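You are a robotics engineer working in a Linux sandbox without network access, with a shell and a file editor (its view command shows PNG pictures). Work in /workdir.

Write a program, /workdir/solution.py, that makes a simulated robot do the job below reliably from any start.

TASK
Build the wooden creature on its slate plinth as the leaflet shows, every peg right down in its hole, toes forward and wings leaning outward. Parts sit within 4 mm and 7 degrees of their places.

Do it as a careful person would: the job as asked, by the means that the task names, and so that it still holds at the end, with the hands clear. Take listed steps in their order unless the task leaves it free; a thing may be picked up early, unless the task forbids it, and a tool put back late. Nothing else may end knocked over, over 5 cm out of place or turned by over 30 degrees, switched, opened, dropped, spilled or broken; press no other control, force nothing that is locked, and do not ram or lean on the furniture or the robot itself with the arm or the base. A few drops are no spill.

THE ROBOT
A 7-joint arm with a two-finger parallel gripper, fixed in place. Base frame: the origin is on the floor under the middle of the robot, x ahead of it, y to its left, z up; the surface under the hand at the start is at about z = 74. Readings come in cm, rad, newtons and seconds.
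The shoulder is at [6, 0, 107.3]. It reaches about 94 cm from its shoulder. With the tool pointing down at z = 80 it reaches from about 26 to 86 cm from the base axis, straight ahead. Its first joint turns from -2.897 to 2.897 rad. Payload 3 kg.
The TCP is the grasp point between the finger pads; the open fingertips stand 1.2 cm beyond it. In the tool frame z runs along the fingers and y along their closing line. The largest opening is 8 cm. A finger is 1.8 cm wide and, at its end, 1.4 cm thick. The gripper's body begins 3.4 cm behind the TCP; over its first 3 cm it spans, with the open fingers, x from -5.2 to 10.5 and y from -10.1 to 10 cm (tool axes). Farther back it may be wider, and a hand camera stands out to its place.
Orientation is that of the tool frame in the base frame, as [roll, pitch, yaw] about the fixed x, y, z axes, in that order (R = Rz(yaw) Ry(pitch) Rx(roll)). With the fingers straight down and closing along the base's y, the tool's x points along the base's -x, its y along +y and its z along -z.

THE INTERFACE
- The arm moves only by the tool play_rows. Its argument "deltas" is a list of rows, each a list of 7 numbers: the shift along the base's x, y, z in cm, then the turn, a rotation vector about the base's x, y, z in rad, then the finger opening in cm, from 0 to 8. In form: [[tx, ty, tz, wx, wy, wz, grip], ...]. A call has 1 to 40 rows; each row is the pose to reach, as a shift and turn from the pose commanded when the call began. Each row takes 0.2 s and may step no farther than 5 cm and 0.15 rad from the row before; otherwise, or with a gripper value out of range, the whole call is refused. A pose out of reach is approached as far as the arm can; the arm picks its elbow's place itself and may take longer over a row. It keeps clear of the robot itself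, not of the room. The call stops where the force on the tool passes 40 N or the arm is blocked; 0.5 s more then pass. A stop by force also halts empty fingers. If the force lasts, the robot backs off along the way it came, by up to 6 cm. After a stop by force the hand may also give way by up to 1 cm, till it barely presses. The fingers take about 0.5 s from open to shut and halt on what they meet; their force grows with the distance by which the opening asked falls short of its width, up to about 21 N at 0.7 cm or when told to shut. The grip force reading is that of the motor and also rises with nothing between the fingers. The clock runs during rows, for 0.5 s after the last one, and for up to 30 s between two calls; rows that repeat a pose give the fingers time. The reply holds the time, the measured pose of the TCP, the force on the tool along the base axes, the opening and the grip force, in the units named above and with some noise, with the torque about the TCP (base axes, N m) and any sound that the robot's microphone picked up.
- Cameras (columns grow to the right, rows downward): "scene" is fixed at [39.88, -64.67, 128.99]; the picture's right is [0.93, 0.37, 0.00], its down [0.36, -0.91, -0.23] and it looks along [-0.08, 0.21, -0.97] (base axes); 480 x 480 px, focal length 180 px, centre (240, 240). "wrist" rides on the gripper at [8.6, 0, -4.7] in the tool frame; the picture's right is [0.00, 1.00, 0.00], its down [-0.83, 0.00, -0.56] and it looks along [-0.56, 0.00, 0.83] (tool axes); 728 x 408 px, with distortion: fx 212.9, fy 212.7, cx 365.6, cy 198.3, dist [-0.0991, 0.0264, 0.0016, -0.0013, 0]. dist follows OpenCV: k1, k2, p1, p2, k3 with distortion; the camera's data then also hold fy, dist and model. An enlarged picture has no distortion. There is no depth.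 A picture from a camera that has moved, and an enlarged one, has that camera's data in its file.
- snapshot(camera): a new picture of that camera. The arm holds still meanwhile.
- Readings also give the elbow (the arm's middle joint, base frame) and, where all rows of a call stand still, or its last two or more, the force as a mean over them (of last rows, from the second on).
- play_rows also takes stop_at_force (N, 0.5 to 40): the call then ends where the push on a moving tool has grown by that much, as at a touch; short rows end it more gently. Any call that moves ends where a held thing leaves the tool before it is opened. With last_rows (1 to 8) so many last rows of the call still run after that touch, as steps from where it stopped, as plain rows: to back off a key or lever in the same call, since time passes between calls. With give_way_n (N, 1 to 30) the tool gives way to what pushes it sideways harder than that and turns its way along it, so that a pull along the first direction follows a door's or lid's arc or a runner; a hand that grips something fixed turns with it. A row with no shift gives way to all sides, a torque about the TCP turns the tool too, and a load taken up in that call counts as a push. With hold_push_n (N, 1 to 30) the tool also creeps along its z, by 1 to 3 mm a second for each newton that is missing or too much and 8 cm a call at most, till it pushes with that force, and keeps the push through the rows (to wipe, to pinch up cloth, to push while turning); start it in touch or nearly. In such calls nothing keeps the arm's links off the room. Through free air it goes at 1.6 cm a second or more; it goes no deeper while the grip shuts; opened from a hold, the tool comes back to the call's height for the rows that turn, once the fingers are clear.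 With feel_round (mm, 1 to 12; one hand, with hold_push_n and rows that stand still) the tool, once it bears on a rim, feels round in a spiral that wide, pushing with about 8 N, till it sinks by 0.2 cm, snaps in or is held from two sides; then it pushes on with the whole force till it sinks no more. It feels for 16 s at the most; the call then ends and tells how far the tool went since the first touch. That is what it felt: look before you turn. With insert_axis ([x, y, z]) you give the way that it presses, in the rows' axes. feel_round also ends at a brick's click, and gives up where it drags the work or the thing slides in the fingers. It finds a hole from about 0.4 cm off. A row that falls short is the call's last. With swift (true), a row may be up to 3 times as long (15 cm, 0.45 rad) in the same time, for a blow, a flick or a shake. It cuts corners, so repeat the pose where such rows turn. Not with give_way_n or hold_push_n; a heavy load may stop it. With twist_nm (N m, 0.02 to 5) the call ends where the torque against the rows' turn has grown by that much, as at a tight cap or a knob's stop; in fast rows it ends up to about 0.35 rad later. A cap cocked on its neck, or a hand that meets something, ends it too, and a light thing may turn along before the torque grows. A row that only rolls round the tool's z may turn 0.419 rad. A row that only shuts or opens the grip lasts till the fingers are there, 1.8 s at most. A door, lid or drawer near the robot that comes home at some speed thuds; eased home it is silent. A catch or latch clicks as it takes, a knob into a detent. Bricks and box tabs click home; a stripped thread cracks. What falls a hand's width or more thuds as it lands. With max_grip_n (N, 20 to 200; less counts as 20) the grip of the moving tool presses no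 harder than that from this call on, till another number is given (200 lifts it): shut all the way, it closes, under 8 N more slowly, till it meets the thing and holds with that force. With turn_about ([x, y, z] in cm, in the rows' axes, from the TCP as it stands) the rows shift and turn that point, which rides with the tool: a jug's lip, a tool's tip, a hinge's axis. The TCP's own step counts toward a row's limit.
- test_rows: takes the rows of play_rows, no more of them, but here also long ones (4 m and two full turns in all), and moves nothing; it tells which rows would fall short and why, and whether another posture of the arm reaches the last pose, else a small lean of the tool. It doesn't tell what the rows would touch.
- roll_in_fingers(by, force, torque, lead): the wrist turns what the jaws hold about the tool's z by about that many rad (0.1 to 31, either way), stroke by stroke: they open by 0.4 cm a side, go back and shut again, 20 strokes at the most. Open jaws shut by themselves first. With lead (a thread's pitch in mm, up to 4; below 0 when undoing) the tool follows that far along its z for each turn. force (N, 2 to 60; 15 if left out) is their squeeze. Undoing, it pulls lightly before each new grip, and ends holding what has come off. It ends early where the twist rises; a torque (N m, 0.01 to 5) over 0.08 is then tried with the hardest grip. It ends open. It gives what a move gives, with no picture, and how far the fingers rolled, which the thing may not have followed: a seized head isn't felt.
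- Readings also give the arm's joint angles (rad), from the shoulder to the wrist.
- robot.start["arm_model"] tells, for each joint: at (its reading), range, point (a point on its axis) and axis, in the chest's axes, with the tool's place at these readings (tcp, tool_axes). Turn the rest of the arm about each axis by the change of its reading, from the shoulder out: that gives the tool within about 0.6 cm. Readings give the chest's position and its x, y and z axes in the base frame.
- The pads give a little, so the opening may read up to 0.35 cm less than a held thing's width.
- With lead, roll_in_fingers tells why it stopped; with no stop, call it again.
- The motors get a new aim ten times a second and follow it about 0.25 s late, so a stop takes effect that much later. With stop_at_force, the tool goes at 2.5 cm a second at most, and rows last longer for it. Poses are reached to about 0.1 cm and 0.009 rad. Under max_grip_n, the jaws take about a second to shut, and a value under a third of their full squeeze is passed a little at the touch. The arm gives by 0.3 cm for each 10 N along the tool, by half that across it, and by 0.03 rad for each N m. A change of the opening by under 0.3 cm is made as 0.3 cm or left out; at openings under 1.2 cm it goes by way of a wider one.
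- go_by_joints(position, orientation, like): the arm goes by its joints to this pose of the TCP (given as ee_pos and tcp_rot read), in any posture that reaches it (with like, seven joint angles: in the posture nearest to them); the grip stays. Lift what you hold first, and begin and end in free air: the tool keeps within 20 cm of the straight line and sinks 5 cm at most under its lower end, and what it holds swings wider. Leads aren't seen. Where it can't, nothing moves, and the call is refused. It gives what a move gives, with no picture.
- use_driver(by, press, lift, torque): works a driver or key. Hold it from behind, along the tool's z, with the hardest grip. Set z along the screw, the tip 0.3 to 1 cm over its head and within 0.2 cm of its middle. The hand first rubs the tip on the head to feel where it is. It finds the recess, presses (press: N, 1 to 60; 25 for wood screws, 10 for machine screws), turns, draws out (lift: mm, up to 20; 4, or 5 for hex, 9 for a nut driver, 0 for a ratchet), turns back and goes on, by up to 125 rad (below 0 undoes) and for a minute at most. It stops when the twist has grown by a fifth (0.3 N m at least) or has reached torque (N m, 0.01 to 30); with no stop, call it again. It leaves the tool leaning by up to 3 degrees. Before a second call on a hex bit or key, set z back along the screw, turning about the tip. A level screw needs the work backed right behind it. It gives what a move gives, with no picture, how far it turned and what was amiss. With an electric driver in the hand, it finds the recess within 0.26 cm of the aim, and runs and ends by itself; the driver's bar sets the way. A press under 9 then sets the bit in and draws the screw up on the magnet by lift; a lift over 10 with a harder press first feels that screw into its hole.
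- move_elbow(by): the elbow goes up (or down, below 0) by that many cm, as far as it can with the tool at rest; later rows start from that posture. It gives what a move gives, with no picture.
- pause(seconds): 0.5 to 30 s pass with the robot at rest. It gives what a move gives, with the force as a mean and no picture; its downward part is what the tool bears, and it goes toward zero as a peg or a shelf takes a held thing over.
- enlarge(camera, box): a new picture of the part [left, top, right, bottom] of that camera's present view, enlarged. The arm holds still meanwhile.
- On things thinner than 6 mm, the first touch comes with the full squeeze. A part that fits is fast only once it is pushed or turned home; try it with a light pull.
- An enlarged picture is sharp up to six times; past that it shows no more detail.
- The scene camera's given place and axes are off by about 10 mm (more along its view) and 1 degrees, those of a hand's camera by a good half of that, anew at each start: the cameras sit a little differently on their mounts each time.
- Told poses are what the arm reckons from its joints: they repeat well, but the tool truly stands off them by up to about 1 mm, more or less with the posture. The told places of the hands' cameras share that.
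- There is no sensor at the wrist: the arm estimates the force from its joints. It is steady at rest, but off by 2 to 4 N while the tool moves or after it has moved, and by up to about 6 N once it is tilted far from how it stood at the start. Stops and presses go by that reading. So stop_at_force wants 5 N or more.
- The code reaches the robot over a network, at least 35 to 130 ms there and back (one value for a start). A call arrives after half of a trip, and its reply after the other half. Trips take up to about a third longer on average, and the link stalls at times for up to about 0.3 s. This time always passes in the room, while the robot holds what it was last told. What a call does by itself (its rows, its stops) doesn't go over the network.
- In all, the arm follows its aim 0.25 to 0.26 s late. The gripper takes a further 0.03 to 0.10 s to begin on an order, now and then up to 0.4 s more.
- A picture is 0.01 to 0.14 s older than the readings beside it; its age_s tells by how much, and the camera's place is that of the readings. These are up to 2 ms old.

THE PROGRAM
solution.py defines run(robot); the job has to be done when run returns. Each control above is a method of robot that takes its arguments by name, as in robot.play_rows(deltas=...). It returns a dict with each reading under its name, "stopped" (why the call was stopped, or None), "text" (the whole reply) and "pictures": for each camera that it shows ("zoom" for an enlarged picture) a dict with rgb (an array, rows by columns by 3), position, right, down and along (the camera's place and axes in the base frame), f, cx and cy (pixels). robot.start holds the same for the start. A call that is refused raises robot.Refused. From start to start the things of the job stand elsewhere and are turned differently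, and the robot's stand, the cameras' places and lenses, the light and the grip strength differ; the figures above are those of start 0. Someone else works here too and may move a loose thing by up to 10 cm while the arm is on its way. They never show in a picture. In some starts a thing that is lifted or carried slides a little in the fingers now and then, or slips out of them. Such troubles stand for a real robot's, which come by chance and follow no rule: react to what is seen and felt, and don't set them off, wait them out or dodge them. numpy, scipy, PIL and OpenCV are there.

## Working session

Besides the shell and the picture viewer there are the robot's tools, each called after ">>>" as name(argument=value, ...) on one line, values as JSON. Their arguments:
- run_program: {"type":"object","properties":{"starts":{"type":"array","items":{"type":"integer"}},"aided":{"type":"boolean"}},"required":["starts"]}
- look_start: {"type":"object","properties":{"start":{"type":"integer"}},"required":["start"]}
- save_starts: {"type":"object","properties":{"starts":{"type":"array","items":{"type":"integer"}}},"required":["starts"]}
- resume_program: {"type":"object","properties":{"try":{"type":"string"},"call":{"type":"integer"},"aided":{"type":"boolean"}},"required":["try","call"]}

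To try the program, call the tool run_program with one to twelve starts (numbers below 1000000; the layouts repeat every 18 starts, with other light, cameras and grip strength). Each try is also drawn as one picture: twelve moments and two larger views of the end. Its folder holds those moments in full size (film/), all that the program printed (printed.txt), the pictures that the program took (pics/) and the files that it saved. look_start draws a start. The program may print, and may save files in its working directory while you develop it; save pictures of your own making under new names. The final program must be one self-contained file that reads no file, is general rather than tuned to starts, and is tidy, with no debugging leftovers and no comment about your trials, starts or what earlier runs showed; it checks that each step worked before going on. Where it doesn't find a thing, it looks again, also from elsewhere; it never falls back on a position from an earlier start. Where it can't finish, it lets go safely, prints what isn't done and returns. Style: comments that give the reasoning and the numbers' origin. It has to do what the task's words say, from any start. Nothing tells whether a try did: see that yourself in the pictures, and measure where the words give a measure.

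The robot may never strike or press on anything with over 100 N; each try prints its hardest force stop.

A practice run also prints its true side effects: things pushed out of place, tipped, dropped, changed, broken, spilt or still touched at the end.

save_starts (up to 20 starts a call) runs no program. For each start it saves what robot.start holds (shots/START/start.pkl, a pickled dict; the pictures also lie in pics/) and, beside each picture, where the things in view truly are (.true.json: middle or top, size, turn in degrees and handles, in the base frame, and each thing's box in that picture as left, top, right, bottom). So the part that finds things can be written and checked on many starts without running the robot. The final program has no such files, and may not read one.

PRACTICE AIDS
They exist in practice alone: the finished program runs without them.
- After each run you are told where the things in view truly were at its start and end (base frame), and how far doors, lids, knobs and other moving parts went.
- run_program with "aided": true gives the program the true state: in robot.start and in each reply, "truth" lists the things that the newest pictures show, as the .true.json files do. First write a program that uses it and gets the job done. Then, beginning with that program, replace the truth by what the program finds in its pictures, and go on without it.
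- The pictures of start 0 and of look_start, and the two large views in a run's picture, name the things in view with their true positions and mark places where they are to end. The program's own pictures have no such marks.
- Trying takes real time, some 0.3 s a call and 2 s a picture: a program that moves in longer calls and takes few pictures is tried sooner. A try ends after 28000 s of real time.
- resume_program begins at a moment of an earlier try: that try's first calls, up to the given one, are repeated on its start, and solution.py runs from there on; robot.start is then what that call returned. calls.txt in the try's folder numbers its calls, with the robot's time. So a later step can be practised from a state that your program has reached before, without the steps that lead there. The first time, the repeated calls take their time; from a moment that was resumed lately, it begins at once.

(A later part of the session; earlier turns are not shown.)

```bash
cd /workdir && wc -l dev/src/*.py && cat dev/src/50_arm.py
```

```text
   269 dev/src/10_geometry.py
   188 dev/src/20_models.py
   487 dev/src/30_vision.py
   411 dev/src/40_planning.py
   309 dev/src/50_arm.py
   307 dev/src/60_workshop.py
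   234 dev/src/70_routes.py
   212 dev/src/80_handling.py
   248 dev/src/90_run.py
  2665 total
# ---------------------------------------------------------------------------- moving the arm

DOWN = np.diag([-1.0, 1.0, -1.0])       # fingers down; the wrist camera is on the robot's side and looks outward


def radial(point):
    return np.arctan2(point[1], point[0] - Kinematics.SHOULDER[0])


def glide(A, B, extra=0):
    """The straight way between two poses, as a function of its share; extra adds full turns of the wrist."""
    swing = turn_onto(A[:3, 2], B[:3, 2])
    roll = turn_vector(A[:3, :3].T @ swing.T @ B[:3, :3])[2]
    roll -= 2 * np.pi * np.sign(roll) * extra
    swing = turn_vector(swing)

    def way(t):
        return pose(A[:3, 3] + t * (B[:3, 3] - A[:3, 3]), turn(t * swing) @ A[:3, :3] @ turn(t * roll * EZ))
    way.length, way.angle = apart(A, B)[0], np.hypot(np.linalg.norm(swing), roll)
    return way


def chain(poses):
    return [glide(A, B) for A, B in zip(poses, poses[1:])]


def stepped(ways, length, angle, eased=False):
    """Poses along the ways, no farther apart than length and angle."""
    poses = []
    for way in ways:
        n = int(np.ceil(max(way.length / length, way.angle / angle) * (1.25 if eased else 1)))
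        t = np.arange(1, n + 1) / max(n, 1)
        poses += map(way, t - np.sin(2 * np.pi * t) / (8 * np.pi) if eased else t)
        poses += [way(1)] * (eased and n > 0)       # the arm lags, so it would cut the corner without this
    return poses


class Arm:
    def __init__(self, robot):
        self.robot, self.kinematics = robot, Kinematics(robot.start)
        self.grip = min(robot.start["opening"], 8)
        self.load = None        # what is held: a Thing whose pose is in the tool frame
        self.note(robot.start)

    def note(self, reply):
        self.T = pose(reply["ee_pos"], Rotation.from_euler("xyz", reply["tcp_rot"]).as_matrix())
        self.q, self.force = np.array(reply["joint angles"]), np.array(reply["wrist_force"])
        self.opening, self.stopped = reply["opening"], reply["stopped"]

    def rows(self, poses):
        """Rows count from the measured pose, so that each call makes up for what the last fell short by."""
        return [[*map(float, P[:3, 3] - self.T[:3, 3]), *map(float, turn_vector(P[:3, :3] @ self.T[:3, :3].T)),
                 float(self.grip)] for P in poses]

    def play(self, poses, **options):
        """Goes through the poses; tells whether it got to the end without a stop."""
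        while poses:
            count = next((k for k, P in enumerate(poses) if k == 40 or apart(P, self.T)[1] > 2.8), len(poses))
            self.note(self.robot.play_rows(deltas=self.rows(poses[:count]), **options))
            if self.stopped or apart(self.T, poses[count - 1])[0] > 1:
                return False
            poses = poses[count:]
        return True

    def move(self, T, step=2.0, **options):
        return self.play(stepped([glide(self.T, T)], step, 0.1) or [T], **options)

    def settle(self, T, point=(0, 0, 0)):
        """Brings a point of the tool to where T puts it. The joints stick within about 0.5 mm of their aim."""
        force = self.force
        for _ in range(4):
            miss = carry(T, point) - carry(self.T, point)
            if np.linalg.norm(self.force - force) > 5:      # something is in the way
                return
            if apart(self.T, T)[1] > 0.012:
                self.move(T)
            elif np.linalg.norm(miss) > 0.04:
                self.move(shifted(self.T, 0.75 * miss))

        self.grip = np.clip(opening, 0, 8)
        self.play([self.T] * 2)

    def room(self, poses, heights):
        room = heights.gripper_room(poses, self.opening if self.load else max(self.grip, self.opening))
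        if self.load:
            room = np.minimum(room, heights.room(poses, carry(self.load.T, self.load.shape.skin(0.4))))
        return room

    def follow(self, q, ways):
        """The postures that the arm will pass through on the ways; None if it gets stuck."""
        postures = [q]
        for P in stepped(ways, 4, 0.25):
            (q,), (there,) = self.kinematics.solve(P[None], q[None], 6)
            if not there:
                return None
            postures.append(q)
        return np.array(postures)

    def passable(self, ways, heights):
        postures = self.follow(self.q, ways)
        return postures is not None and np.isfinite(self.kinematics.strain(postures, heights).max())

    def plan_way(self, goal, heights, then, extra):
        """Up, across and down, no higher than needed. Gives a cost, the three ways, and whether to raise the elbow."""
        start, kinematics = self.T, self.kinematics
        ends = np.clip(self.room([start, goal], heights).min(), 0.5, 1.5)
        hanging = np.vstack([HAND.corners, FINGER.corners]
                            + [carry(load.T, load.shape.corners) for load in [self.load] if load])
        onward = chain([goal, *then])
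        for rise in (0, 2, 4, 6, 8, 10, 13, 16, 19, 22, 26, 30):
            z = min(start[2, 3], goal[2, 3]) + rise
            corners = [shifted(T, EZ * max(0, z - T[2, 3])) for T in (start, goal)]
            ways = [glide(start, corners[0]), glide(*corners, extra), glide(corners[1], goal)]
            # A long way leads above all loose parts (7 cm), for one may have been moved since it was seen.
            if ways[1].length > 15 and min(carry(T, hanging)[:, 2].min() for T in corners) < MAT + 7.5:
                continue
            if self.room([corners[0]] + stepped(ways[1:2], 1.5, 0.1), heights).min() < (1.5 if rise else ends):
                continue
            up = self.follow(self.q, ways[:1])
            across = None if up is None or ways[1].angle > 5.8 else self.follow(up[-1], ways[1:2])
            if across is None:
                return None
            if not np.isfinite(kinematics.strain(across, heights).max()):
                continue
            # The elbow drifts aside as the arm moves about. Raised, it is where the planning takes it to be.
            (raised,), (fine,) = kinematics.solve(corners[1][None], across[-1:], 16, elbow_up=True)
            options = []
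            for q, effort in [(across[-1], 0.3 * abs(raised[2] - across[-1, 2])), (raised, 0.06)][:1 + fine]:
                down = self.follow(q, ways[2:] + onward)
                if down is not None:
                    strains = kinematics.strain(np.vstack([(q + across[-1]) / 2, down]), heights)
                    cost = (strains.max() + strains[-1]) / 2 + effort + 0.2 * ways[1].angle
                    options.append((cost, ways, q is raised))
            return min(options, key=lambda option: option[0], default=None)
        return None

    def in_reach(self, poses):
        """The robot's own verdict."""
        poses = poses[::-1][::len(poses) // 38 + 1][::-1]
        return not poses or "fall short" not in self.robot.test_rows(deltas=self.rows(poses))["text"]

    def run_along(self, ways, onward=()):
        if not self.in_reach(stepped([*ways, *onward], 8, 0.4)):
            return False
        if not self.play(stepped(ways, 3.0 if self.load else 4.5, 0.14, eased=True)):
            raise Trouble(f"the arm was stopped on its way ({self.stopped})")
        return True

    def go_by_rows(self, goal, heights, then=()):
        """Tries the wrist's turn both ways round; then are poses that have to be in reach afterwards."""
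        options = []
        for extra in (0, 1):
            if not options or options[0][0] > 1.5:
                options += filter(None, [self.plan_way(goal, heights, then, extra)])
        cost, ways, raise_elbow = min(options, key=lambda option: option[0], default=(np.inf, None, None))
        if not np.isfinite(cost):
            return False
        onward = chain([goal, *then])
        if not raise_elbow:
            return self.run_along(ways, onward)
        if not self.run_along(ways[:2]):
            return False
        before = self.q, self.T  # DEV
        self.note(self.robot.move_elbow(by=30))
        log("    elbow", np.round([before[0][2], self.q[2], self.kinematics.solve(self.T[None], before[0][None], 16, True)[0][0, 2]], 2), np.round(apart(before[1], self.T), 2), self.stopped or "")  # DEV
        return self.passable(ways[2:] + onward, heights) and self.run_along(ways[2:], onward)

    def way_out(self, T, q, heights):
        """Small steps from a cramped or far-flung pose to one high above the things, with the fingers down.

        Of all ways to go on, the ten most promising are kept. Gives the poses, and the posture at their end.
        """
        def steps(T, room):
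            inward, upright = -level(radial(T[:3, 3])), turn_vector(turn_onto(T[:3, 2], -EZ))
            aside, upright = np.cross(EZ, inward), turn(upright * 0.12 / max(np.linalg.norm(upright), 0.12))
            # While the fingers are still among things, there is but one safe way.
            ways = ((EZ, -T[:3, 2], inward, inward + EZ, aside, -aside, 0 * EZ) if room
                    else [EZ if self.load else -T[:3, 2]])
            return [pose(T[:3, 3] + 2 * unit(way), R @ T[:3, :3]) for R in (np.eye(3), upright) for way in ways]

        paths, postures, rooms, seen = [[T]], q[None], self.room([T], heights), set()
        for _ in range(60):
            parent, poses = map(np.array, zip(*[(k, step) for k, path in enumerate(paths)
                                                for step in steps(path[-1], rooms[k])]))
            postures, there = self.kinematics.solve(poses, postures[parent], 6)
            rooms, before = self.room(poses, heights), rooms[parent]
            left = (np.maximum(110 - poses[:, 2, 3], 0)
                    + 10 * np.maximum(np.arccos(np.clip(-poses[:, 2, 2], -1, 1)) - 0.6, 0)
                    + np.maximum(np.linalg.norm(poses[:, :2, 3] - Kinematics.SHOULDER[:2], axis=1) - 60, 0))
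            costs = left + 2 * self.kinematics.strain(postures, heights) + 4 * np.maximum(1.5 - rooms, 0)
            kept = []
            for k in np.argsort(costs):
                place = tuple(np.round(poses[k, :3, 2:] * (15, 1)).ravel())
                if (there[k] and costs[k] < np.inf and rooms[k] >= min(before[k], 0.5)
                        and place not in seen and len(kept) < 10):
                    kept.append(k)
                    seen.add(place)
            if not kept:
                break
            paths, postures, rooms = [paths[parent[k]] + [poses[k]] for k in kept], postures[kept], rooms[kept]
            if left[kept[0]] == 0:
                return paths[0], postures[0]
        raise Trouble("the arm finds no way")

    def go_up(self, heights):
        if not self.play(self.way_out(self.T, self.q, heights)[0]):
            raise Trouble(f"the arm was stopped on its way up ({self.stopped})")

    def go_by_joints(self, posture, T=None):
        """This may stray 20 cm sideways and 5 cm down, so it is done high up only."""
        if T is None:
            T = pose(*(values[0] for values in self.kinematics.forward(posture[None])[:2]))
        try:
            self.note(self.robot.go_by_joints(position=T[:3, 3].tolist(), like=posture.tolist(),
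                                              orientation=Rotation.from_matrix(T[:3, :3]).as_euler("xyz").tolist()))
        except self.robot.Refused:
            return False
        if self.stopped:
            raise Trouble(f"the arm was stopped as it changed its posture ({self.stopped})")
        return True

    def way_in(self, way, heights, then):
        """The way, if the arm can follow it. It may be bent aside, to lead the wrist round its stretched posture."""
        axis, shares = level(radial(way[-1][:3, 3])), np.sin(np.linspace(0, 1.2, len(way)).clip(0, 1) * np.pi)
        for bend in (0, 0.3, -0.3, 0.6, -0.6):
            bent = [self.T] + [turned_about(T, turn(bend * share * axis), T[:3, 3]) for T, share in zip(way, shares)]
            if (np.all(self.room(bent[1:], heights) >= np.minimum(self.room(way, heights), 1.5))
                    and self.passable(chain([*bent, *then]), heights)):
                log("    bend", bend)  # DEV
                return stepped(chain(bent), 2.5, 0.13)
        raise Trouble("the arm finds no way in")

    def travel(self, goal, heights, then=()):
        """Goes to the goal, if need be by way of a place high above the things and a change of posture there."""
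        if self.go_by_rows(goal, heights, then):
            return
        log("    by way out")  # DEV
        way, posture = self.way_out(goal, self.kinematics.reach([goal], heights)[0][0], heights)
        self.go_up(heights)
        if self.go_by_rows(goal, heights, then):
            return
        way = way[::-1]
        if not self.go_by_rows(way[0], heights, [*way[1:], *then]):
            log("    by joints")  # DEV
            # With the upper arm upright and the hand 35 cm over the table, the shoulder can unwind without a swing.
            upright = [q * (1, 0, 1, 0, 0, 0, 1) + (0, 0, 0, 1.9, 0, 1.1, 0) for q in (self.q, posture)]
            if not (self.go_by_joints(posture, way[0])
                    or all(map(self.go_by_joints, upright)) and self.go_by_joints(posture, way[0])):
                raise Trouble("the arm can't change its posture")
        if not self.play(self.way_in(way, heights, then)):
            raise Trouble(f"the arm was stopped on its way ({self.stopped})")

    def blockers(self):
        return [Thing(PALM, self.T)] + [Thing(FINGER, self.T @ F) for F in finger_poses(self.opening)]


class Camera:
    """The wrist camera, with its true mount and its colour balance."""

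    def __init__(self, arm):
        self.arm, self.lens = arm, arm.robot.start["pictures"]["wrist"]
        self.told = inverse(arm.T) @ View(self.lens).told
        self.mount, self.grey = np.eye(4), np.full(3, 130.0)

    def shoot(self, target, field):
        """An enlarged picture of field cm to all sides of the target."""
        lens, (height, width) = self.lens, self.lens["rgb"].shape[:2]
        x, y, depth = carry(inverse(self.arm.T @ self.told @ self.mount), target)
        off = np.array([x, y]) / depth
        off *= 1 + lens["dist"][0] * (off @ off) + lens["dist"][1] * (off @ off) ** 2
        half = np.clip(lens["f"] * field / depth, height / 12, height / 2) * np.array([width / height, 1])
        centre = np.clip(lens["f"] * off + (lens["cx"], lens["cy"]), half, (width, height) - half)
        reply = self.arm.robot.enlarge(camera="wrist", box=np.r_[centre - half, centre + half].round(1).tolist())
        return View(reply["pictures"]["zoom"], self.mount, self.grey, self.arm.blockers())

    def stand(self, target, sight, distance, R):
        """The tool's pose, turned as R, from which the camera sees the target along sight."""
        return pose(target - distance * sight - R @ (self.told @ self.mount)[:3, 3], R)

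    def look(self, target, sight, distance, field, heights, turns=None):
        """Sees the target along sight, with as little turning as may be; None if it can't be done."""
        if turns is None:
            turns = [self.arm.T[:3, :3]] + [turn((radial(target) + yaw) * EZ) @ turn(pitch * EY) @ DOWN
                                            for yaw in np.arange(-3, 5) * np.pi / 4 for pitch in (0, -0.35, 0.35)]
        seen = [sight @ R @ self.told[:3, :3] for R in turns]
        # The fingers fill the lower third of the picture.
        stands = [self.stand(target, sight, distance + more, R) for R, (x, y, z) in zip(turns, seen)
                  if abs(x) < 0.8 * z and -0.62 * z < y < 0.05 * z for more in (0, 4)]
        stands = [T for T, room in zip(stands, self.arm.room(stands, heights) if stands else ()) if room >= 1.5]
        if not stands:
            return None
        costs = self.arm.kinematics.reach(stands, heights)[1] + [
            0.8 * apart(T, self.arm.T)[1] + 0.1 * np.linalg.norm((T @ self.told)[:3, 3] - target) for T in stands]
        for k in np.argsort(costs)[:3]:
            try:
                if np.isfinite(costs[k]):
                    self.arm.travel(stands[k], heights)
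                    return self.shoot(target, field)
            except Trouble:
                pass
        return None


def slanting(azimuth, tilt):
    """A line of sight that leans from straight down toward the azimuth."""
    return np.sin(tilt) * level(azimuth) - np.cos(tilt) * EZ
```

```bash
cd /workdir && ls runs | tail -30 && tail -60 runs/044_start215/log.txt | cut -c1-220
```

```text
039_start81
039_start83
039_start84
039_start86
040_start101
040_start106
040_start107
040_start109
040_start87
040_start93
041_start200
041_start201
041_start202
041_start203
041_start204
041_start205
042_start206
042_start207
042_start208
042_start209
042_start210
042_start211
043_start212
043_start213
043_start214
043_start215
043_start216
043_start217
044_start215
044_start217
[102]     by way out
[102]     by way out
[102]     by way out
[102]     by way out
[102]     by way out
[102]     by way out
[102]     by way out
[102]     by way out
[102]     by way out
[102]     by way out
[102]     by way out
[102]     by way out
[102]     by way out
[102]     by way out
[102] TROUBLE the camera can't get near enough
[102]     by way out
[102]     by way out
[102]     by way out
[102]     by way out
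[102]     by way out
[102]     by way out
[102] FOLLOW plinth 0.0
[102] FOLLOW board 0.0
[102]     by way out
[102]     by way out
[102]     by way out
[102]     by way out
[102]     by way out
[102]     by way out
[102]     by way out
[102]     by way out
[102]     by way out
[102]     by way out
[102]     by way out
[102] searched, lacking []
[102]     by way out
[102]     by way out
[102]     by way out
[102]     by way out
[102]     by way out
[102]     by way out
[102]     by way out
[103]     by way out
[103]     by way out
[103]     by way out
[103]     by way out
[103]     by way out
[103]     by way out
[103]     by way out
[103]     by way out
[103]     by way out
[103]     by way out
[103]     by way out
[103]     by way out
[103]     by way out
[103]     by way out
[103]     by way out
[103]     by way out
[103]     by way out
[103] TROUBLE the camera can't get near enough
```

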